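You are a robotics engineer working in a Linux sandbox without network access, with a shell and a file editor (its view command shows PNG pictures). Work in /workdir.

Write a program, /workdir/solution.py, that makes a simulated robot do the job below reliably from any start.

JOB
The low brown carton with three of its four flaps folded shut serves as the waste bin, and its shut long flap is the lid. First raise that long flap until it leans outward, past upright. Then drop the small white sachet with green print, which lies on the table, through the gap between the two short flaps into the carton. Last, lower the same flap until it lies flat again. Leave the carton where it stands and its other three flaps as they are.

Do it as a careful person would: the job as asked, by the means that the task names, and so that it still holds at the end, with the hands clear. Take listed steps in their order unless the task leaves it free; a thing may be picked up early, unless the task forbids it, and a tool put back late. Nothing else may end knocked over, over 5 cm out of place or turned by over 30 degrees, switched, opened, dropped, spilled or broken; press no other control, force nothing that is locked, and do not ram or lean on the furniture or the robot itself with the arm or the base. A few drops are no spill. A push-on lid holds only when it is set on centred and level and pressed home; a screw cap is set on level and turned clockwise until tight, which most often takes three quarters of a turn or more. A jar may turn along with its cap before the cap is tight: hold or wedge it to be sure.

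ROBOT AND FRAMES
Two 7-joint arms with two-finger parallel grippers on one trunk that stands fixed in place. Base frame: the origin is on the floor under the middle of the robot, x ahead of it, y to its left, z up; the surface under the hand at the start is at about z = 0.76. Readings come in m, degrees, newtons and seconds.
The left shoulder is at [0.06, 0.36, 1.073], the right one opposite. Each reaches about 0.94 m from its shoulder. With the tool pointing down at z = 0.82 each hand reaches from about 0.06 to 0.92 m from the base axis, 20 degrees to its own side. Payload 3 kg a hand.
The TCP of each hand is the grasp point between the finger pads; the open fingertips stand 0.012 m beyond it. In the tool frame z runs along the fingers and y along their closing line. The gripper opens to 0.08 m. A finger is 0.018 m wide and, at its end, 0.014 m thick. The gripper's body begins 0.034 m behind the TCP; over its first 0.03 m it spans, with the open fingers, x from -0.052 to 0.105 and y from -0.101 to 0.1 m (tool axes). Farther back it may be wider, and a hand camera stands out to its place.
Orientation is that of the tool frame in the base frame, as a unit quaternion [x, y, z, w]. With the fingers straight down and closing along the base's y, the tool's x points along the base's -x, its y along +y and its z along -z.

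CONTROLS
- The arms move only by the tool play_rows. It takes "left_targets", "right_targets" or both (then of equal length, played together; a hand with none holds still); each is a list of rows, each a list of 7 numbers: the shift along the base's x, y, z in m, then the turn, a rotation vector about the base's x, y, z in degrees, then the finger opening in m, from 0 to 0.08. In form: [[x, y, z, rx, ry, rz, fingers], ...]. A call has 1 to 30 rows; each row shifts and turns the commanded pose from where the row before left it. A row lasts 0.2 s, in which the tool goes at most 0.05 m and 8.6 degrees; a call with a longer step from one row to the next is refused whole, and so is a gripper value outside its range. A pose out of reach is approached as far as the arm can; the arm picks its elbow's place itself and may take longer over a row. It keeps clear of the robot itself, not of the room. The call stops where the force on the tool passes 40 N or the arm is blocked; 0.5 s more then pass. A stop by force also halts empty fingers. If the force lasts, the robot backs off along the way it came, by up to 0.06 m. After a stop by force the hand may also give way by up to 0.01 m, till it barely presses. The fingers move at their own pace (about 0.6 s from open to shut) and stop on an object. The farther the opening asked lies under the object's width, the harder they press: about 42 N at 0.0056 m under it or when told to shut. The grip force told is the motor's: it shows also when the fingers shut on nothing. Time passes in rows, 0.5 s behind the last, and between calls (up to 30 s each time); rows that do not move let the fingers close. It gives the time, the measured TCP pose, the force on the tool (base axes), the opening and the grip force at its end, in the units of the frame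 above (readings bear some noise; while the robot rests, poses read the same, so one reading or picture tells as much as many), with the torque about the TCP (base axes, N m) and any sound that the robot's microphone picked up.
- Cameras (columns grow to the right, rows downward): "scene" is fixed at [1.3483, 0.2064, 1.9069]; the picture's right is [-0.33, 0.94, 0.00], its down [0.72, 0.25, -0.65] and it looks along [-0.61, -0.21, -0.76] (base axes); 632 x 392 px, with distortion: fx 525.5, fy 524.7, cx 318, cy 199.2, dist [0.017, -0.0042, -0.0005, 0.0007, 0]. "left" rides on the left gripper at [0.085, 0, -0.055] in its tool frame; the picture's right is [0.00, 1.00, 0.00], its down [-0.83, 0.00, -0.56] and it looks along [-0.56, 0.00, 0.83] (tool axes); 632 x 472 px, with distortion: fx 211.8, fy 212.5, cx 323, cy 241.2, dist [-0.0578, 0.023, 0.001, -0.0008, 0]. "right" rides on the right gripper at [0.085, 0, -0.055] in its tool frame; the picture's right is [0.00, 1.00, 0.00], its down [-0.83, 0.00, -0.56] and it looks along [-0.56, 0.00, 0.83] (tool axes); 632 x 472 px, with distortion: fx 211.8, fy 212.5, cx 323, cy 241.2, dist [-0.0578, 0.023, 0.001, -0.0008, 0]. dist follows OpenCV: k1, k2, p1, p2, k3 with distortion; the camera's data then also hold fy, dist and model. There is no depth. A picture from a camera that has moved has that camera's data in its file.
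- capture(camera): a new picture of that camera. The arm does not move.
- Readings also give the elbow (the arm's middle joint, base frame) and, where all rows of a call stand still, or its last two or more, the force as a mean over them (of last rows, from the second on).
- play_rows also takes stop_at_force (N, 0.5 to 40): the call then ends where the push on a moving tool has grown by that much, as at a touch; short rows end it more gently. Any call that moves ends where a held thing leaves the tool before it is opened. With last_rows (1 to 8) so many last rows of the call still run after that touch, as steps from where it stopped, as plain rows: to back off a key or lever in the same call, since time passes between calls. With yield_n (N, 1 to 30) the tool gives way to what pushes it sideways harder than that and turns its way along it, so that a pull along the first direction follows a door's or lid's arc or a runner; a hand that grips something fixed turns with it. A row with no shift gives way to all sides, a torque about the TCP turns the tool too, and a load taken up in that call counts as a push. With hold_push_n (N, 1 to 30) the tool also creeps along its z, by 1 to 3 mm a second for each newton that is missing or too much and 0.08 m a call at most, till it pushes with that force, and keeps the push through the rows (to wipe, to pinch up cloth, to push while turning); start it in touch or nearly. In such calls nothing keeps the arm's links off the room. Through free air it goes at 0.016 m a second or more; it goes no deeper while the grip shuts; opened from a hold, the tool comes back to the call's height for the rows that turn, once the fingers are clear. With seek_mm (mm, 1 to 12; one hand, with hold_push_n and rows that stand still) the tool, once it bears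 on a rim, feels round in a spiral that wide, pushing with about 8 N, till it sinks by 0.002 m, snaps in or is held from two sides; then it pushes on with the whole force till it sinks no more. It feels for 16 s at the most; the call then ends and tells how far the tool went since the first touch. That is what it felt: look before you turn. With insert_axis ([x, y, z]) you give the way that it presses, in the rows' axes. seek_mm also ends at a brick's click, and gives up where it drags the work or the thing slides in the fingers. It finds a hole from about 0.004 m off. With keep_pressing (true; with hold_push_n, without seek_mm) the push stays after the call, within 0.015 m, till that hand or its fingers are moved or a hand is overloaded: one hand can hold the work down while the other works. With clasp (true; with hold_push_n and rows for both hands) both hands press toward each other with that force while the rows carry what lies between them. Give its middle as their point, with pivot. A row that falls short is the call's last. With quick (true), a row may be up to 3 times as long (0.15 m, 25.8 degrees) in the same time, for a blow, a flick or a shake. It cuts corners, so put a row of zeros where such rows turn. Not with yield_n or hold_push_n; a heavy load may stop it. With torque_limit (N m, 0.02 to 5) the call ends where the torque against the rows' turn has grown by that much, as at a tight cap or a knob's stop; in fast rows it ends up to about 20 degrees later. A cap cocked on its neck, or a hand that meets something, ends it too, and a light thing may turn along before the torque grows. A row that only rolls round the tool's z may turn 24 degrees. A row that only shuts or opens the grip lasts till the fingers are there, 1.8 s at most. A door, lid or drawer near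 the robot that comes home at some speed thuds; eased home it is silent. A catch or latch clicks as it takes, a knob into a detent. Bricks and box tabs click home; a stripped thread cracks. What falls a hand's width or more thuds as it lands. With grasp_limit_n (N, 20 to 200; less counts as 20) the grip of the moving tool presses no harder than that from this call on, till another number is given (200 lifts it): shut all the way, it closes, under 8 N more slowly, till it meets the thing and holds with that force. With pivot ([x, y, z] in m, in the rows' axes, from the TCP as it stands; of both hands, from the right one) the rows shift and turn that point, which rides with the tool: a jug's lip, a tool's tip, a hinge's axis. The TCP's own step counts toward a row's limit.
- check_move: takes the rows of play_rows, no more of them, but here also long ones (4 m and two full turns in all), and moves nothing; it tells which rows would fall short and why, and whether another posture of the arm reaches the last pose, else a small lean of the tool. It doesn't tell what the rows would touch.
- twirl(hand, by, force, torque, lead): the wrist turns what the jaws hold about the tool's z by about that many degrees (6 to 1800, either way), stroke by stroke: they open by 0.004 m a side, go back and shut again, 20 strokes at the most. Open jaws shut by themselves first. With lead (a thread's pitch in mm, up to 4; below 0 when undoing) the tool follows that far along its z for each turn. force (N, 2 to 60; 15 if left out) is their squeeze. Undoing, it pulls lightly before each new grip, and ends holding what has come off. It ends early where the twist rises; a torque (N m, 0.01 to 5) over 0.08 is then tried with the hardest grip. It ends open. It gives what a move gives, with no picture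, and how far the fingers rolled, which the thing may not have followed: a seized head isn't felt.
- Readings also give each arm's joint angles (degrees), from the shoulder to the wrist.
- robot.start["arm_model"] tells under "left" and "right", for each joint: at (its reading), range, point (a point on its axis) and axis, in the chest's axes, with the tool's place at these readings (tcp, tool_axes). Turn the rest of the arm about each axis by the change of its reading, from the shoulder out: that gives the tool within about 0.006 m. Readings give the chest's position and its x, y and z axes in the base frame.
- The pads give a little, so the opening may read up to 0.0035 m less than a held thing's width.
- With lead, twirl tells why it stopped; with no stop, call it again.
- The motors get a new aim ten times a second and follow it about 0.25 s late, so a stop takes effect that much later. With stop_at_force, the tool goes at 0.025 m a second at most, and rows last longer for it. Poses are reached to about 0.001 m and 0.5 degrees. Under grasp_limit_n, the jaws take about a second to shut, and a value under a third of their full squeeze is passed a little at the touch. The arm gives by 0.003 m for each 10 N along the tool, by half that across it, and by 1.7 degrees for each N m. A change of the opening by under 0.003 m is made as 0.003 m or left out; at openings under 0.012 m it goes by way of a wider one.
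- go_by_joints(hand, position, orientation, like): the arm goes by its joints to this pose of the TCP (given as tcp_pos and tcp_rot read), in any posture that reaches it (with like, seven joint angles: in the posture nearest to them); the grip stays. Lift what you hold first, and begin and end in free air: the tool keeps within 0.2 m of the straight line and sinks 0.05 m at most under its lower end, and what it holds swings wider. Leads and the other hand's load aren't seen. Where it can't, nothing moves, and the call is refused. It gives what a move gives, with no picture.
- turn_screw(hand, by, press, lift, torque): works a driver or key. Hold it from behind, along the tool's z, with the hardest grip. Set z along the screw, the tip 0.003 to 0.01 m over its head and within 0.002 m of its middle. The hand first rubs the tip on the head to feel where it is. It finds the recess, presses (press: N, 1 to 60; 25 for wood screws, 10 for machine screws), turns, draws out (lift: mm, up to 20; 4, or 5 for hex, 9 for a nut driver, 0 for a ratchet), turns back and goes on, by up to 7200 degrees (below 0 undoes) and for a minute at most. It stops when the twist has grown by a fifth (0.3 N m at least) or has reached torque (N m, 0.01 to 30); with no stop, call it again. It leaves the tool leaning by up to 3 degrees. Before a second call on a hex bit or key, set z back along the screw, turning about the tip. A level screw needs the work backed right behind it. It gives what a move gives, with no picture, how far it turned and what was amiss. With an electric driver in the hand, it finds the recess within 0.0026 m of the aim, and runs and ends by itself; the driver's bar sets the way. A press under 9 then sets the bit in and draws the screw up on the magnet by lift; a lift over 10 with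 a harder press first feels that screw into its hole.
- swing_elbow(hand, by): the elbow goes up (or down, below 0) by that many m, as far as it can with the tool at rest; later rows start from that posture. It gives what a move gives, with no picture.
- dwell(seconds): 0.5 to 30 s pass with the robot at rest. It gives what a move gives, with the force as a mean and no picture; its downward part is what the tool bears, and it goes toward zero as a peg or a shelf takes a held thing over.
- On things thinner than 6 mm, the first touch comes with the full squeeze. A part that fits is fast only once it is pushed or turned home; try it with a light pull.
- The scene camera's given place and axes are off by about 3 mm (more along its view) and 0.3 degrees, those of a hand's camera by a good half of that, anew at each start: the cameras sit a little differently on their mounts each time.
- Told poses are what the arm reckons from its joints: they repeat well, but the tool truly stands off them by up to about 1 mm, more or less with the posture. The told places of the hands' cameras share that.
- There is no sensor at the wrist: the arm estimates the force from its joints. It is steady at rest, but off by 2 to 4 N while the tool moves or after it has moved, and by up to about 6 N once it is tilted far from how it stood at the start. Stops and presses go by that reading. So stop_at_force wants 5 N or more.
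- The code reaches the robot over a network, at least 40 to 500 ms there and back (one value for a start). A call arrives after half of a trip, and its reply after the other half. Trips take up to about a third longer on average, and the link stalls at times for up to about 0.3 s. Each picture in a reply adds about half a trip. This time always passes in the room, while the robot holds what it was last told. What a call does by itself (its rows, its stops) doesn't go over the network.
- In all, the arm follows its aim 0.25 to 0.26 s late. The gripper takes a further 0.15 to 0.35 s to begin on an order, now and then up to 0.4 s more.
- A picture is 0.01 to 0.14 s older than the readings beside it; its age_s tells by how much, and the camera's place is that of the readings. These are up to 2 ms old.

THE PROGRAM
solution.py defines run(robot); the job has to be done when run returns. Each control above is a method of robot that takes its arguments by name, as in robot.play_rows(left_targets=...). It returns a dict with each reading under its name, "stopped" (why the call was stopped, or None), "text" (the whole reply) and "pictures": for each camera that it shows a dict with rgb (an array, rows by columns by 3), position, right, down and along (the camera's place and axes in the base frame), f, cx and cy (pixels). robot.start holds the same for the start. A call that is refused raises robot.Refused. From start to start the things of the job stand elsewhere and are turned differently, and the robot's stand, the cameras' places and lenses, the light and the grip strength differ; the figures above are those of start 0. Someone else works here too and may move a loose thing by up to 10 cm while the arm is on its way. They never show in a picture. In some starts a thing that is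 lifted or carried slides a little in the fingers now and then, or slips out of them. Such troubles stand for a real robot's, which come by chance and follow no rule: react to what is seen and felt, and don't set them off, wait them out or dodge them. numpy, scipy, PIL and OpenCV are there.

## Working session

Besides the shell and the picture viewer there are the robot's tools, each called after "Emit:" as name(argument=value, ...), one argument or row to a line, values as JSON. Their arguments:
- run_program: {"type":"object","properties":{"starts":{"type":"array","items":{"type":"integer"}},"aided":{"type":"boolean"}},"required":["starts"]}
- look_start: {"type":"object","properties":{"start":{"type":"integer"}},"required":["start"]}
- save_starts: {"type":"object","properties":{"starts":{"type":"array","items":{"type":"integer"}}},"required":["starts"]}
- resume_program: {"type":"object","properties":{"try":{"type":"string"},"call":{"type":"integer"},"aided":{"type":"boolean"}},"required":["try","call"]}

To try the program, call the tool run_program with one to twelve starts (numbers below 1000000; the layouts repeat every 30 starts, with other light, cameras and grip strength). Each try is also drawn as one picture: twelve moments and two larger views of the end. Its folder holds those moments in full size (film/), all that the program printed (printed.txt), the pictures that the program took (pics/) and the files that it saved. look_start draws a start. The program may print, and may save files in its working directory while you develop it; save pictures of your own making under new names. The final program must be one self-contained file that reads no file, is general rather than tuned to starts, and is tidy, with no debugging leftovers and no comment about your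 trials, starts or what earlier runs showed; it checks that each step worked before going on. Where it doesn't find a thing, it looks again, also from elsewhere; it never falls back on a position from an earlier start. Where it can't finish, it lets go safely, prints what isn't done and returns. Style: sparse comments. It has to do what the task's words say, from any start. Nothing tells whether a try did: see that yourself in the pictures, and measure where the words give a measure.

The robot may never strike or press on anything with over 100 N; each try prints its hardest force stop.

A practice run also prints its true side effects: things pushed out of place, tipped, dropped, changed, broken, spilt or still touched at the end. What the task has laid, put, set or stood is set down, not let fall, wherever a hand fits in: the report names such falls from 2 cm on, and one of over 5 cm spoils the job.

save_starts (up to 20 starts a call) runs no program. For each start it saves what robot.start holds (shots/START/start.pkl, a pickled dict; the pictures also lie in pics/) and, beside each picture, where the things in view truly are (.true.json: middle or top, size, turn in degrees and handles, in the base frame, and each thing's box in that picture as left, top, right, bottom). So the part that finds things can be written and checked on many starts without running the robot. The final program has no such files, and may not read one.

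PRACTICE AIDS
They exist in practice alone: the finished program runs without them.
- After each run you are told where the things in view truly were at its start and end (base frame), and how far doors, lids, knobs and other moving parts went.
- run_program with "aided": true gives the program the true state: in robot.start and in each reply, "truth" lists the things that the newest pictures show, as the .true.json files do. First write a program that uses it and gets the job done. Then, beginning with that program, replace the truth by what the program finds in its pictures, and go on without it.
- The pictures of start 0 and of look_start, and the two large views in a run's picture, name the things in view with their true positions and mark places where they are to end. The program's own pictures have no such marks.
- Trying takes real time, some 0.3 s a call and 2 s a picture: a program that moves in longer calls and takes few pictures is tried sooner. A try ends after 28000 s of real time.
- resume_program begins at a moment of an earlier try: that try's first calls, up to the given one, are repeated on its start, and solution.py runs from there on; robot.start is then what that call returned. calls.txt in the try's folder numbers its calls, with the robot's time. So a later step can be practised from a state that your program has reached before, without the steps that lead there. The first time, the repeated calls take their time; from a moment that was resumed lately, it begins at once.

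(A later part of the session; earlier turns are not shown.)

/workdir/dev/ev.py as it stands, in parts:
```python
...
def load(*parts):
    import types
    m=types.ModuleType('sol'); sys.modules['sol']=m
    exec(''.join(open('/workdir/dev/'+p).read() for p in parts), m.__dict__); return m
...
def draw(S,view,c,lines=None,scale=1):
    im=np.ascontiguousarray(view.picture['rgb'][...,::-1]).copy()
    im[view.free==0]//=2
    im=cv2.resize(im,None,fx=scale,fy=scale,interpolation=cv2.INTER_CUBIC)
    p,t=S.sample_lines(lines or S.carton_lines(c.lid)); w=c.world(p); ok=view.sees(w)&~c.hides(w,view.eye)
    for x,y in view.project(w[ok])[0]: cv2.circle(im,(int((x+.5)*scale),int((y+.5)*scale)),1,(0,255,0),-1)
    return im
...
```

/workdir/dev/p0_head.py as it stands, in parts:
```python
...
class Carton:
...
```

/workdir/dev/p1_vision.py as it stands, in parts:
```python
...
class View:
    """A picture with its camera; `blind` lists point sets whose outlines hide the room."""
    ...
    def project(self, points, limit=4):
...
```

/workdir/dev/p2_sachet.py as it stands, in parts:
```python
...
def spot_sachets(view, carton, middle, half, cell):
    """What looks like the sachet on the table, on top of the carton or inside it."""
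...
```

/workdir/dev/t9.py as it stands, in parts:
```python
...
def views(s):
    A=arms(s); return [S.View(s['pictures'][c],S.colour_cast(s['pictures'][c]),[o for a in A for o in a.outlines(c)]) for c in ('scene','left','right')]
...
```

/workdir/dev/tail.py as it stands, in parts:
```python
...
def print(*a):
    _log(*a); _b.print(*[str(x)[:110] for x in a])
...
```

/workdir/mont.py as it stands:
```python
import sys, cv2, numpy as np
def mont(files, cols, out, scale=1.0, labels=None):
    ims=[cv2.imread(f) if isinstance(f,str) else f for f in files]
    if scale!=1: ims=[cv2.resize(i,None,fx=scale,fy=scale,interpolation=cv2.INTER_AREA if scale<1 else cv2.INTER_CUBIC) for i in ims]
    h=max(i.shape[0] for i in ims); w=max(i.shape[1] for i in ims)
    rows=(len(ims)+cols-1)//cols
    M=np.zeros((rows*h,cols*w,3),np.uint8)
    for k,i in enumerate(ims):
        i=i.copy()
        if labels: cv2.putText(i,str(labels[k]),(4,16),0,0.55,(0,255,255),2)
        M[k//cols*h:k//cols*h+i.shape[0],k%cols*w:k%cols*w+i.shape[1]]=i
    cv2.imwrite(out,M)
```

```bash
cd /workdir; cat dev/p1_vision.py dev/p2_sachet.py
```

```text
def hues(log):
    """Red against blue, and green against both, of a logarithmic picture."""
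    red, green, blue = np.moveaxis(log, -1, 0)
    return red - blue, green - (red + blue) / 2


def colour_cast(picture):
    """Hues of the grey things in a picture."""
    warmth, tint = hues(np.log(cv2.GaussianBlur(np.asarray(picture["rgb"], np.float32), (0, 0), 1.2) + 10))
    grey = warmth < np.percentile(warmth, 24)
    return np.median(warmth[grey]), np.median(tint[grey])


class View:
    """A picture with its camera; `blind` lists point sets whose outlines hide the room."""

    def __init__(self, picture, cast, blind=()):
        self.picture = picture
        self.eye = np.asarray(picture["position"], float)
        self.axes = np.array([picture[k] for k in ("right", "down", "along")], float)
        self.log = np.log(cv2.GaussianBlur(np.asarray(picture["rgb"], np.float32), (0, 0), 0.7) + 10)
        warmth, tint = hues(self.log)
        self.warmth, self.tint = cv2.GaussianBlur(warmth, (0, 0), 1.0) - cast[0], tint - cast[1]
        self.brown = np.clip((self.warmth - 0.2) / 0.15, 0, 1)
        self.free = np.zeros_like(self.warmth)
        self.free[2:-2, 2:-2] = 1
        for points in blind:
            pixels, ahead = self.project(points, limit=12)
            if ahead.sum() > 2:
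                cv2.fillConvexPoly(self.free, cv2.convexHull(pixels[ahead].astype(np.int32)), 0)
        self.slopes = {}

    def project(self, points, limit=4):
        p = self.picture
        x, y, z = np.moveaxis((np.asarray(points) - self.eye) @ self.axes.T, -1, 0)
        x, y = x / np.maximum(z, 1e-4), y / np.maximum(z, 1e-4)
        ahead = (z > 0.005) & (x * x + y * y < limit)
        x, y = np.where(ahead, x, 0), np.where(ahead, y, 0)
        k1, k2, p1, p2, k3 = p.get("dist", np.zeros(5))
        r = np.minimum(x * x + y * y, 4)
        radial = 1 + r * (k1 + r * (k2 + r * k3))
        col = p["cx"] + p["f"] * (x * radial + 2 * p1 * x * y + p2 * (r + 2 * x * x))
        row = p["cy"] + p.get("fy", p["f"]) * (y * radial + p1 * (r + 2 * y * y) + 2 * p2 * x * y)
        return np.where(ahead[..., None], np.stack([col, row], -1), -9).astype(np.float32), ahead

    def read(self, image, pixels):
        grid = pixels if pixels.ndim == 3 else pixels[None]
        values = cv2.remap(image, grid, None, cv2.INTER_LINEAR)
        return values if pixels.ndim == 3 else values[0]

    def sees(self, points):
        return self.read(self.free, self.project(points)[0]) > 0.99

    def edge_strength(self, points, tangents, blur):
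        """Colour contrast, 0 to 1, across short pieces of line."""
        if blur not in self.slopes:
            soft = cv2.GaussianBlur(self.log, (0, 0), blur)
            gain = np.hypot(blur, 1.0) * 2.5 / 8
            self.slopes[blur] = [cv2.Sobel(soft, -1, *d, scale=gain) for d in ((1, 0), (0, 1))]
        pixels = self.project(points)[0]
        way = unit(self.project(points + 0.001 * tangents)[0] - pixels)
        gx, gy = (self.read(g, pixels) for g in self.slopes[blur])
        across = np.linalg.norm(gx * way[:, 1:] - gy * way[:, :1], axis=1)
        along = np.linalg.norm(gx * way[:, :1] + gy * way[:, 1:], axis=1)
        step = np.maximum(across - 1.5 * along, 0)
        return step / (step + 0.3)


def plane_grid(middle, half, cell, z):
    """Level square of points; rows follow y and columns x."""
    ticks = np.arange(-round(half / cell), round(half / cell) + 1) * cell
    x, y = np.meshgrid(middle[0] + ticks, middle[1] + ticks)
    return np.stack([x, y, np.full_like(x, z)], -1)


def box_mean(image, cell, yaw, u0, u1, v0, v1):
    """For each cell, the image's mean over a rectangle given relative to it and turned by yaw."""
    half = np.hypot(max(abs(u0), abs(u1)), max(abs(v0), abs(v1))) + cell
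    u, v, _ = np.moveaxis(plane_grid((0, 0), half, cell, 0) @ about_z(yaw), -1, 0)
    inside = np.minimum(np.minimum(u - u0, u1 - u), np.minimum(v - v0, v1 - v))
    kernel = np.clip(inside / cell + 0.5, 0, 1).astype(np.float32)
    return cv2.filter2D(image.astype(np.float32), -1, kernel / kernel.sum(), borderType=cv2.BORDER_REPLICATE)


def peaks(score, apart, count):
    score, found = score.copy(), []
    for _ in range(count):
        row, col = np.unravel_index(np.argmax(score), score.shape)
        found.append((row, col))
        score[max(row - apart, 0):row + apart + 1, max(col - apart, 0):col + apart + 1] = -np.inf
    return found


def sample_lines(lines, spacing=0.008):
    points, tangents = [], []
    for a, b in np.asarray(lines, float):
        count = max(int(np.linalg.norm(b - a) / spacing), 4)
        points.append(np.linspace(a, b, count + 2)[1:-1])
        tangents.append(np.tile(unit(b - a), (count, 1)))
    return np.concatenate(points), np.concatenate(tangents)


def flap_lines(angle, side):
    corners = on_flap(angle, np.array([0, FLAP, FLAP, 0]), np.array([-1, -1, 1, 1]) * HALF_FLAP, side=side)
    return list(zip(corners[:-1], corners[1:]))


def gap_lines(lid):
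    end = HINGE_U - FLAP if lid < -45 else HINGE_U
    lines = [((-HINGE_U, v, SHORT_TOP), (end, v, SHORT_TOP)) for v in (-HALF_GAP, HALF_GAP)]
    if lid < -80:
        lines.append((on_flap(lid, FLAP, -HALF_GAP), on_flap(lid, FLAP, HALF_GAP)))
    return lines


def carton_lines(lid):
    lines = flap_lines(LOOSE_FLAP, -1) + flap_lines(lid, 1) + 3 * gap_lines(lid)
    for s in (-1, 1):
        lines.append(((-HALF_U, s * HALF_V, SHORT_TOP), (HALF_U, s * HALF_V, SHORT_TOP)))
        lines.append(((-HALF_U, s * HALF_V, TABLE), (HALF_U, s * HALF_V, TABLE)))
        lines.append(((s * HALF_U, -HALF_V, TABLE), (s * HALF_U, HALF_V, TABLE)))
        lines.append(((s * HINGE_U, -HALF_V, HINGE_Z), (s * HINGE_U, HALF_V, HINGE_Z)))
        lines += [((s * HALF_U, v, TABLE), (s * HALF_U, v, SHORT_TOP)) for v in (-HALF_V, HALF_V)]
    return lines


def edge_fit(views, carton, lines):
    """Function that tells how well the lines visible at `carton` match edges at a nearby pose."""
    points, tangents = sample_lines(lines)
    world = carton.world(points)
    shown = []
    for view in views:
        seen = view.sees(world) & ~carton.hides(world, view.eye)
        if seen.any():
            shown.append((view, seen, (0.3 + np.linalg.norm(world[seen] - view.eye, axis=1)) ** -2))
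    total = sum(weight.sum() for _, _, weight in shown) + 2

    def score(pose, blur):
        p, t = pose.world(points), tangents @ about_z(pose.yaw).T
        return sum(weight @ view.edge_strength(p[seen], t[seen], blur) for view, seen, weight in shown) / total
    return score


def refine_carton(views, carton, blurs=(4.0, 2.0, 0.7)):
    for blur in blurs:
        score = edge_fit(views, carton, carton_lines(carton.lid))

        def shifted(d, base=carton):
            return replace(base, x=base.x + d[0], y=base.y + d[1], yaw=base.yaw + 300 * d[2])
        simplex = np.vstack([np.zeros(3), np.eye(3)]) * 0.0025 * blur
        best = minimize(lambda d: -score(shifted(d), blur), np.zeros(3), method="Nelder-Mead",
                        options={"initial_simplex": simplex, "xatol": 2e-4, "fatol": 1e-3})
        carton = shifted(best.x)
    return carton, -best.fun


def carton_guesses(views, lid, count=6):
    """Places where a brown top with a darker gap and a brown open flap beside it would fit."""
    cell = 0.01

    def layer(z):
        grid = plane_grid((0.55, 0.0), 0.9, cell, z)
        brown = light = seen = 0
        for view in views:
            pixels = view.project(grid)[0]
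            free = view.read(view.free, pixels)
            seen = seen + free
            brown = brown + free * view.read(view.brown, pixels)
            light = light + free * (view.read(view.log[..., 0], pixels) - np.median(view.log[..., 0]))
        return grid, (brown + 0.05) / (seen + 0.1), light / (seen + 0.1)

    grid, brown, light = layer(HINGE_Z)
    flap_u, _, flap_z = on_flap(LOOSE_FLAP, 0.7 * FLAP, side=-1)
    flap = layer(flap_z)[1]
    end = HALF_U if lid < -45 else 0.04
    yaws, scores = np.arange(-180, 180, 6), []
    for yaw in yaws:
        def mean(image, *box):
            return box_mean(image, cell, yaw, *box)
        top = mean(brown, -HALF_U, HALF_U, -HALF_V, HALF_V)
        wing = mean(flap, flap_u - 0.03, flap_u + 0.03, -HALF_V, HALF_V)
        around = (mean(brown, -HALF_U, HALF_U, HALF_V, HALF_V + 0.04)
                  + mean(brown, -HALF_U, HALF_U, -HALF_V - 0.04, -HALF_V)
                  + mean(brown, HALF_U, HALF_U + 0.04, -HALF_V, HALF_V)
                  + mean(flap, flap_u - 0.09, flap_u - 0.05, -HALF_V, HALF_V)) / 4
        beside = np.minimum(mean(light, -HINGE_U, end, HALF_GAP, 0.12), mean(light, -HINGE_U, end, -0.12, -HALF_GAP))
        dark = beside - mean(light, -HINGE_U, 0, -HALF_GAP, HALF_GAP)
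        scores.append(2 * top + wing - around + top * np.clip(dark, -0.3, 1.0))
    scores = np.array(scores)
    return [(Carton(*grid[row, col, :2], yaws[scores[:, row, col].argmax()], lid), scores[:, row, col].max())
            for row, col in peaks(scores.max(0), 2, count)]


def lid_angle(views, carton):
    """Angle at which the lid's outline and brown face match the pictures best."""
    angles, scores = np.arange(SHUT, LOOSE_FLAP + 1, 1.5), []
    r, v = lattice(np.linspace(0.04, FLAP - 0.015, 4), np.linspace(-0.17, 0.17, 9)).T
    for angle in angles:
        trial = replace(carton, lid=angle)
        face = trial.world(on_flap(angle, r, v))
        brown = [view.read(view.brown, view.project(face)[0])[view.sees(face)] for view in views]
        brown = np.concatenate([[1.0], *brown]).mean()
        scores.append(edge_fit(views, trial, flap_lines(angle, 1))(trial, 2.0) + 0.3 * brown)
    return angles[np.argmax(scores)]


def find_carton(views, lid):
    """The best matching carton, or None."""
    guesses = carton_guesses(views, lid)
    fits = []
    for guess, colour in guesses:
        if colour > guesses[0][1] - 0.6:
            carton, edges = refine_carton(views, guess)
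            fits.append((edges + 0.3 * colour, colour, edges, carton))
    _, colour, edges, carton = max(fits, key=lambda fit: fit[0])
    return carton if colour > 2.0 and edges > 0.38 else None


def track_carton(views, carton):
    """The carton's pose corrected by close pictures, or None if it no longer matches them."""
    moved, edges = refine_carton(views, carton, blurs=(3.0, 1.5, 0.7))
    if edges < 0.36 or np.hypot(moved.x - carton.x, moved.y - carton.y) > 0.015:
        return None
    return moved




@dataclass(frozen=True)
class Sachet:
    at: np.ndarray  # under its middle, on what it lies on
    yaw: float  # of its long side
    size: np.ndarray
    score: float
    inside: bool


def pale_patches(pale, shown, cell):
    """Masks of isolated pale patches as large as the sachet, flat or folded, each with its contrast."""
    def disc(width):
        return cv2.getStructuringElement(cv2.MORPH_ELLIPSE, (2 * round(width / cell / 2) + 1,) * 2)

    pale = cv2.morphologyEx(np.where(shown, pale, pale[shown].min()), cv2.MORPH_CLOSE, disc(0.008))
    rise = cv2.morphologyEx(np.where(shown, pale, np.median(pale[shown])), cv2.MORPH_TOPHAT, disc(0.065)) * shown
    for level in (0.2, 0.32, 0.5, 0.75):
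        patches = cv2.morphologyEx((rise > level).astype(np.uint8), cv2.MORPH_OPEN, disc(0.006))
        _, labels, stats, _ = cv2.connectedComponentsWithStats(patches)
        for label, (_, _, width, height, area) in enumerate(stats):
            if label and 3e-4 < area * cell ** 2 < 4.5e-3 and max(width, height) * cell < 0.1:
                mask = (labels == label).astype(np.uint8)
                core = cv2.erode(mask, disc(0.008)) > 0
                ring = cv2.dilate(mask, disc(0.022)) > cv2.dilate(mask, disc(0.006))
                if core.sum() > 3 and shown[ring].mean() > 0.5:
                    contrast = np.median(pale[mask > 0]) - np.percentile(pale[ring & shown], 80)
                    yield mask > 0, core, contrast * shown[ring].mean()


def spot_sachets(view, carton, middle, half, cell):
    """What looks like the sachet on the table, on top of the carton or inside it."""
    found = []
    for floor, inside in ((TABLE, False), (SHORT_TOP, False), (TABLE, True)):
        grid = plane_grid(middle, half, cell, floor + SACHET_THICK)
        if inside:
            shown = carton.covers(grid) & carton.shows_through_gap(grid, view.eye)
        else:
            shown = ~carton.hides(grid, view.eye) & (carton.covers(grid) == (floor > TABLE))
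            shown &= (floor == TABLE) | ~carton.shows_through_gap(grid, view.eye)
        shown &= view.sees(grid)
        if not shown.any():
            continue
        pixels = view.project(grid)[0]
        pale, warmth, tint = (view.read(image, pixels) for image in (view.log[..., 2], view.warmth, view.tint))
        for mask, core, contrast in pale_patches(pale, shown, cell):
            outline = grid[mask][:, :2].astype(np.float32)
            _, size, yaw = cv2.minAreaRect(outline)
            size, yaw = np.sort(size)[::-1] + cell, yaw + 90 * (size[1] > size[0])
            if not (0.028 < size[0] < 0.085 and size[1] < 0.065 and mask.sum() * cell ** 2 > size.prod() / 2):
                continue
            warm = np.median(warmth[core])
            green = tint[core].mean() - 0.2 * max(warm, 0)
            printed = np.ptp(np.percentile(tint[core], [15, 85]))
            score = contrast + 10 * min(green, 0.04) + 5 * min(printed, 0.04)
            if contrast > 0.2 and (warm < 0.36 if inside else warm < 0.16 and green > 0.015 and printed > 0.011):
                found.append(Sachet(np.array([*outline.mean(0), floor]), yaw, size, score, inside))
    return found


class Clutter:
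    """Where the table round the sachet is not bare."""

    def __init__(self, views, carton, middle, half=0.45, cell=0.005):
        grid = plane_grid(middle, half, cell, TABLE)
        near = np.linalg.norm(grid[..., :2] - middle[:2], axis=-1)
        seen = bare = np.zeros(near.shape, bool)
        for view in views:
            pixels = view.project(grid)[0]
            shown = view.sees(grid) & ~carton.hides(grid, view.eye)
            light, warmth = view.read(view.log[..., 1], pixels), view.read(view.warmth, pixels)
            table = shown & (warmth < 0.2) & (near < 0.25)
            if table.sum() > 200:
                light, warmth = light - np.median(light[table]), warmth - np.median(warmth[table])
                seen, bare = seen | shown, bare | (shown & (np.abs(warmth) < 0.07) & (np.abs(light + 0.15) < 0.4))
        taken = (seen & ~bare & (near > 0.05)).astype(np.uint8)
        taken = cv2.morphologyEx(taken, cv2.MORPH_OPEN, np.ones((3, 3), np.uint8))
        self.room = cv2.distanceTransform(1 - taken, cv2.DIST_L2, 5) * cell
        self.corner, self.cell = grid[0, 0, :2], cell

    def distance(self, points):
        index = np.clip(np.round((points[..., :2] - self.corner) / self.cell).astype(int), 0, len(self.room) - 1)
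        return self.room[index[..., 1], index[..., 0]]
```

```bash
cd /workdir; cut -c1-190 runs/008_start3/log.txt | grep -v "locate_carton" | head -90; cat dev/ev.py; cat dev/t9.py
```

```text
> find_sachet
   #1 l t6.5 n12 [0.4197, 0.4197, 1.2194] F[-0.5, -1.1, 0.3] o0.0801 J[20, -38, -21, 130, -13, 86, -86]  
   #2 r t9.7 n12 [0.4193, -0.4198, 1.2203] F[0.0, 2.4, 1.6] o0.0801 J[18, -38, -20, 130, -12, 86, -87]  
  survey False 0.6190 -0.1279 0.6 lid -90.0    TRUE [0.618, -0.131, 0.833] -90.0 lid -90.0 sachet [0.751, 0.092, 0.763]
  spot [0.747 0.098 0.76 ] yaw 176 [0.059 0.048] 1.10     TRUE [0.618, -0.131, 0.833] -90.0 lid -90.0 sachet [0.751, 0.092, 0.763]
> raise_lid
   #6 r t19.5 n11 [0.5791, -0.1281, 0.9899] F[-1.0, 1.9, 1.2] o0.0801 J[7, 3, 14, 136, -77, 14, 2]  
   #9 r t25.3 n10 [0.6446, -0.13, 0.9121] F[-0.9, 2.2, 2.1] o0.0801 J[7, 22, 11, 121, -95, 14, 15]  
   #10 r t31.3 n26 [0.8354, -0.1271, 1.0447] F[-0.8, 0.3, 0.9] o0.0801 J[0, 36, 20, 85, -48, 27, -40]  
   #11 r t33.2 n6 [0.7701, -0.1272, 1.1207] F[1.7, 1.1, 1.8] o0.0801 J[-3, 20, 25, 99, -42, 29, -42]  
   #12 r t36.4 n12 [0.4198, -0.4199, 1.2208] F[0.8, 1.1, 0.8] o0.0801 J[-18, -35, 6, 130, 4, 85, -104]  
  survey False 0.6189 -0.1285 0.0 lid 30.0    TRUE [0.618, -0.131, 0.833] -90.0 lid 31.7 sachet [0.751, 0.092, 0.763]
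> pick
> close_in
   #16 l t42.6 n12 [0.7514, 0.1485, 1.0294] F[0.1, -2.1, 0.9] o0.0801 J[27, 34, -19, 80, 32, 69, -95]  
  spot [0.75  0.092 0.76 ] yaw 175 [0.06  0.048] 1.29     TRUE [0.618, -0.131, 0.833] -90.0 lid 31.7 sachet [0.751, 0.092, 0.763]
   #19 l t46.1 n3 [0.7547, 0.1492, 0.9149] F[-1.1, -1.2, 0.2] o0.0801 J[24, 41, -15, 84, 36, 58, -102]  
  spot [0.75  0.093 0.76 ] yaw 176 [0.06  0.048] 1.31     TRUE [0.618, -0.131, 0.833] -90.0 lid 31.7 sachet [0.751, 0.092, 0.763]
  grasp left [  0.751   0.102   0.782 -19.953   1.376 -93.945] clear 0.006
   #22 l t52.9 n6 [0.7517, 0.1193, 0.8292] F[0.3, 0.1, 1.0] o0.0801 J[26, 50, -13, 82, 39, 51, -102]  
  spot [0.759 0.099 0.76 ] yaw 175 [0.059 0.046] 1.29     TRUE [0.618, -0.131, 0.833] -90.0 lid 31.7 sachet [0.751, 0.092, 0.763]
Setback: the sachet has moved
> recover
   #25 l t59.4 n5 [0.7549, 0.1538, 0.9231] F[0.5, -1.2, -0.9] o0.0801 J[25, 40, -17, 84, 36, 59, -101]  
   #27 l t64.2 n14 [0.42, 0.4192, 1.2195] F[-0.2, -1.8, -0.6] o0.0801 J[22, -39, -22, 130, -14, 87, -85]  
  survey False 0.6188 -0.1285 0.1 lid 30.0    TRUE [0.618, -0.131, 0.833] -90.0 lid 31.7 sachet [0.751, 0.092, 0.763]
> find_sachet
  survey False 0.6188 -0.1284 0.0 lid 30.0    TRUE [0.618, -0.131, 0.833] -90.0 lid 31.7 sachet [0.751, 0.092, 0.763]
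  spot [0.747 0.098 0.76 ] yaw 176 [0.059 0.048] 1.08     TRUE [0.618, -0.131, 0.833] -90.0 lid 31.7 sachet [0.751, 0.092, 0.763]
> pick
> close_in
   #34 l t76.3 n12 [0.7516, 0.148, 1.0297] F[0.5, -1.4, 0.8] o0.0801 J[28, 34, -21, 79, 34, 70, -96]  
  spot [0.75  0.092 0.76 ] yaw 176 [0.06 0.05] 1.29     TRUE [0.618, -0.131, 0.833] -90.0 lid 31.7 sachet [0.751, 0.092, 0.763]
   #37 l t79.9 n3 [0.7544, 0.1489, 0.915] F[-0.7, -0.4, 0.8] o0.0801 J[26, 41, -17, 85, 38, 58, -102]  
  spot [0.751 0.093 0.76 ] yaw 176 [0.06  0.048] 1.32     TRUE [0.618, -0.131, 0.833] -90.0 lid 31.7 sachet [0.751, 0.092, 0.763]
  grasp left [  0.751   0.102   0.782 -19.953   1.376 -93.945] clear 0.007
   #40 l t86.6 n6 [0.7522, 0.1196, 0.829] F[0.4, -0.1, 1.7] o0.0801 J[27, 50, -15, 82, 40, 52, -102]  
  spot [0.759 0.099 0.76 ] yaw 176 [0.059 0.045] 1.26     TRUE [0.618, -0.131, 0.833] -90.0 lid 31.7 sachet [0.751, 0.092, 0.763]
Setback: the sachet has moved
> recover
   #43 l t93.2 n5 [0.755, 0.1532, 0.9225] F[0.1, -1.3, 0.1] o0.0801 J[27, 41, -19, 84, 37, 59, -101]  
   #45 l t98.1 n14 [0.4204, 0.4208, 1.2191] F[0.2, -2.2, 0.3] o0.0801 J[23, -39, -24, 130, -14, 87, -85]  
  survey False 0.6185 -0.1285 0.0 lid 30.0    TRUE [0.618, -0.131, 0.833] -90.0 lid 31.7 sachet [0.751, 0.092, 0.763]
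> find_sachet
  survey False 0.6187 -0.1284 0.0 lid 30.0    TRUE [0.618, -0.131, 0.833] -90.0 lid 31.7 sachet [0.751, 0.092, 0.763]
  spot [0.747 0.097 0.76 ] yaw 176 [0.06  0.048] 1.09     TRUE [0.618, -0.131, 0.833] -90.0 lid 31.7 sachet [0.751, 0.092, 0.763]
> pick
> close_in
   #52 l t110.5 n12 [0.7498, 0.1479, 1.0301] F[-1.5, -0.4, 0.4] o0.0801 J[29, 34, -22, 80, 34, 70, -96]  
  spot [0.75  0.092 0.76 ] yaw 176 [0.06  0.049] 1.28     TRUE [0.618, -0.131, 0.833] -90.0 lid 31.7 sachet [0.751, 0.092, 0.763]
   #55 l t114.3 n3 [0.7547, 0.1495, 0.9139] F[0.6, 1.3, 0.4] o0.0801 J[28, 42, -20, 84, 39, 59, -102]  
  spot [0.75  0.093 0.76 ] yaw 176 [0.06  0.047] 1.31     TRUE [0.618, -0.131, 0.833] -90.0 lid 31.7 sachet [0.751, 0.092, 0.763]
  grasp left [  0.751   0.102   0.782 -19.953   1.376 -93.945] clear 0.006
   #58 l t121.2 n6 [0.752, 0.1187, 0.8297] F[0.9, -0.1, -0.5] o0.0801 J[28, 50, -16, 82, 41, 52, -103]  
  spot [0.758 0.099 0.76 ] yaw 176 [0.059 0.045] 1.29     TRUE [0.618, -0.131, 0.833] -90.0 lid 31.7 sachet [0.751, 0.092, 0.763]
   #60 l t124.7 n6 [0.7514, 0.1014, 0.7818] F[-0.4, -0.5, 1.6] o0.0801 J[29, 56, -15, 78, 44, 49, -104]  
   #61 l t127.0 n7 [0.7519, 0.1015, 0.7747] F[-0.3, -2.3, 1.7] o0.0801 J[28, 57, -15, 78, 44, 49, -104] stopped in row 7 (left hand): touch 
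  touch -0.0001
   #62 l t128.0 n1 [0.7507, 0.1016, 0.7757] F[-1.7, -1.2, -0.2] o0.0801 J[28, 57, -15, 78, 44, 49, -104]  
   #63 l t131.2 n1 [0.7508, 0.1016, 0.7756] F[-0.9, -1.0, -0.2] o0.0077 J[28, 57, -15, 78, 44, 49, -104]  
   #64 l t133.5 n8 [0.7541, 0.1509, 0.9061] F[-0.4, -1.9, 0.0] o0.0077 J[28, 42, -19, 84, 40, 58, -103]  
> drop
   #65 l t135.2 n3 [0.658, 0.1791, 0.9196] F[0.4, -2.2, -0.5] o0.0077 J[31, 24, -20, 111, 39, 49, -107]  
   #66 l t137.8 n9 [0.618, -0.1251, 1.0406] F[-1.1, -1.7, 0.7] o0.0075 J[55, 40, -22, 67, 14, 76, -55]  
   #69 l t145.1 n8 [0.6207, -0.1292, 0.9006] F[-1.0, -1.4, 1.2] o0.0073 J[55, 48, -20, 74, 17, 61, -57]  
   #70 l t147.5 n1 [0.6207, -0.1297, 0.901] F[-0.1, -0.8, 0.3] o0.0801 J[55, 48, -20, 74, 17, 61, -57]  
   #72 l t151.2 n6 [0.6212, -0.1295, 1.0205] F[0.5, -1.9, 0.1] o0.0801 J[55, 42, -22, 67, 15, 74, -56]  
> find_sachet
   #73 l t155.2 n16 [0.4192, 0.4192, 1.2205] F[-0.8, -2.9, 0.3] o0.0801 J[41, -46, -34, 129, -24, 91, -75]  
   #74 r t158.4 n12 [0.6205, -0.0605, 0.9778] F[0.5, 0.8, 1.1] o0.0801 J[2, 28, 34, 98, -27, 68, -44]  
  spot [ 0.634 -0.138  0.76 ] yaw 73 [0.05  0.047] 0.88 inside    TRUE [0.618, -0.131, 0.833] -90.0 lid 31.9 sachet [0.632, -0.138, 0.776]
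> lower_lid
   #76 r t161.3 n7 [0.7759, -0.2307, 1.1027] F[-0.7, 2.0, 2.6] o0.0801 J[-16, 22, 31, 94, -22, 45, -67]  
   #79 r t167.2 n10 [0.8127, -0.2286, 1.0093] F[-0.3, 0.5, 1.9] o0.0801 J[-11, 34, 26, 90, -29, 38, -62]  
   #80 r t173.1 n26 [0.6059, -0.2273, 0.9391] F[0.0, 1.3, 1.7] o0.0801 J[-22, 17, 36, 120, -12, 50, -68]  
   #81 r t175.4 n8 [0.6062, -0.2277, 0.9295] F[-2.5, 0.7, 3.8] o0.0799 J[-21, 18, 36, 121, -13, 49, -68] stopped in row 7 (right hand): touch ['heard: thud']
  touch 0.0001
   #82 r t177.4 n6 [0.6121, -0.2276, 1.0291] F[-1.1, -0.8, 1.2] o0.0801 J[-23, 10, 38, 114, -6, 62, -73]  
   #83 r t179.9 n9 [0.4198, -0.42, 1.2193] F[1.0, 1.3, -0.1] o0.0801 J[-30, -36, 14, 130, 9, 85, -108]  
  survey False 0.6196 -0.1279 0.7 lid -90.0    TRUE [0.618, -0.131, 0.833] -90.0 lid -90.0 sachet [0.632, -0.138, 0.776]
END    TRUE [0.618, -0.131, 0.833] -90.0 lid -90.0 sachet [0.632, -0.138, 0.776]
import pickle, json, sys, time, numpy as np, cv2
sys.path.insert(0,'/workdir')
from mont import mont
np.set_printoptions(precision=4, suppress=True, linewidth=200)
def load(*parts):
    import types
    m=types.ModuleType('sol'); sys.modules['sol']=m
    exec(''.join(open('/workdir/dev/'+p).read() for p in parts), m.__dict__); return m
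def truth(i):
    th={}
    for c in ['scene','left','right']:
        for t in json.load(open(f'/workdir/shots/{i}/pics/000_{c}.true.json'))['things']: th.setdefault(t['name'],t)
    return th
def true_carton(th):
    c=th['small stock carton']; yaw=c['yaw']+90
    try:
        a=np.subtract(th['small stock carton left flap']['pivot'],th['small stock carton right flap']['pivot']); yaw=np.degrees(np.arctan2(-a[0],a[1]))
    except KeyError: pass
    return c['centre'][0],c['centre'][1],yaw
def start(i): return pickle.load(open(f'/workdir/shots/{i}/start.pkl','rb'))
def draw(S,view,c,lines=None,scale=1):
    im=np.ascontiguousarray(view.picture['rgb'][...,::-1]).copy()
    im[view.free==0]//=2
    im=cv2.resize(im,None,fx=scale,fy=scale,interpolation=cv2.INTER_CUBIC)
    p,t=S.sample_lines(lines or S.carton_lines(c.lid)); w=c.world(p); ok=view.sees(w)&~c.hides(w,view.eye)
    for x,y in view.project(w[ok])[0]: cv2.circle(im,(int((x+.5)*scale),int((y+.5)*scale)),1,(0,255,0),-1)
    return im
def pic(path):
    p=json.load(open(path[:-4]+'.json')); p['rgb']=cv2.imread(path)[...,::-1]; return p
from ev import *
S=load('p0_head.py','p1_vision.py','p2_sachet.py','p3_arm.py','p4_plan.py')
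class R: pass
def arms(s):
    r=R(); r.start=s; return [S.Arm(r,h) for h in ('left','right')]
def views(s):
    A=arms(s); return [S.View(s['pictures'][c],S.colour_cast(s['pictures'][c]),[o for a in A for o in a.outlines(c)]) for c in ('scene','left','right')]
def desc(a,r,sa,c):
    if r[1] is None: return '%-34s'%'--'
    p=r[1]; ax=S.tool_axes(p); tilt=-np.degrees(np.arcsin(ax[2,0])); off=(p[:3]+0.012*ax[:,2]+0.009*np.clip(tilt/10,-1,1)*ax[:,0]-sa.at)@S.about_z(p[5])[:,0]
    return '%.2f y%4d t%3d o%3d c%3d s%.3f  '%(r[0],p[5],round(tilt),round(1000*off),1000*a.body_clearance(p[None],c)[0],a.stretch(p[None])[0])
if __name__=='__main__':
  for i in range(30):
    s=start(i); vs=views(s); c=S.Carton(*true_carton(truth(i))); ts=np.array(truth(i)['fennel sachet']['centre']); sa=S.Sachet(np.array([*ts[:2],0.76]),175,np.array([0.059,0.045]),1,False)
    L,Rr=arms(s); cl=S.Clutter(vs,c,sa.at); up=S.replace(c,lid=30); t=time.time()
    g0=S.plan_grasp(L,sa,c,cl); g1=S.plan_grasp(L,sa,up,cl); dt=time.time()-t
    L.pose=g0[1] if g0[1] is not None else L.pose; w=S.plan_aside(L,c,cl)
    print('%2d'%i,np.round([c.x,c.y],2),np.round(c.local(sa.at)[:2],2),'|',desc(L,g0,sa,c),'|',desc(L,g1,sa,up),'| %.2f'%w[0],np.round(w[1][:2],2),'%.1fs'%dt)
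```

```bash
cd /workdir; grep -H thud runs/00[678]*/log.txt | cut -c1-60,150-220; cat > dev/t13.py <<'E'
from ev import *
S=load('p0_head.py','p1_vision.py','p2_sachet.py')
V=pickle.load(open('/workdir/runs/008_start3/views.pkl','rb'))
ims=[]
for v in V:
    if v['camera']=='left' and v['n'] in (20,21,22,23,24):
        w=S.View(v['picture'],v['cast']); w.free=v['free'].astype(np.float32); c=S.Carton(*v['carton'])
        t=np.array(v['truth']['fennel sachet']['centre'])
        print(v['n'],w.eye,[(s.at,s.size,round(s.score,2)) for s in S.spot_sachets(w,c,t,0.16,0.0015)], v['picture'].get('age_s'))
        im=draw(S,w,c)
        for dx,dy in [(0,0),(.0295,.0225),(-.0295,.0225),(.0295,-.0225),(-.0295,-.0225)]:
            x,y=w.project(np.array([t+[dx,dy,0]]))[0][0]; cv2.circle(im,(int(x),int(y)),2,(0,0,255),-1)
        ims.append(im)
cv2.imwrite('/workdir/v/a.png',np.hstack(ims))
E
cd dev; python3 t13.py
```

```text
runs/008_start13/log.txt:   #47 r t101.4 n8 [0.4506, -0.2013and): touch ['heard: thud']
runs/008_start18/log.txt:   #46 r t105.0 n8 [0.5929, -0.107, hand): touch ['heard: thud']
runs/008_start3/log.txt:   #81 r t175.4 n8 [0.6062, -0.2277,ght hand): touch ['heard: thud']
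runs/008_start4/log.txt:   #45 r t114.0 n8 [0.607, -0.2581,  hand): touch ['heard: thud']
runs/008_start5/log.txt:   #47 r t102.1 n8 [0.5509, -0.1664, hand): touch ['heard: thud']
20 [0.7633 0.248  0.9371] [(array([0.7506, 0.0929, 0.76  ]), array([0.0613, 0.05  ]), np.float64(1.3)), (array([0.7508, 0.093 , 0.76  ]), array([0.0604, 0.0497]), np.float64(1.3)), (array([0.7505, 0.093 , 0.76  ]), array([0.0594, 0.0484]), np.float64(1.31))] 0.034
23 [0.7588 0.218  0.8516] [(array([0.751 , 0.0948, 0.76  ]), array([0.0607, 0.0482]), np.float64(1.2)), (array([0.751 , 0.0951, 0.76  ]), array([0.0597, 0.047 ]), np.float64(1.22)), (array([0.7587, 0.0994, 0.76  ]), array([0.0582, 0.0451]), np.float64(1.25))] 0.034
```

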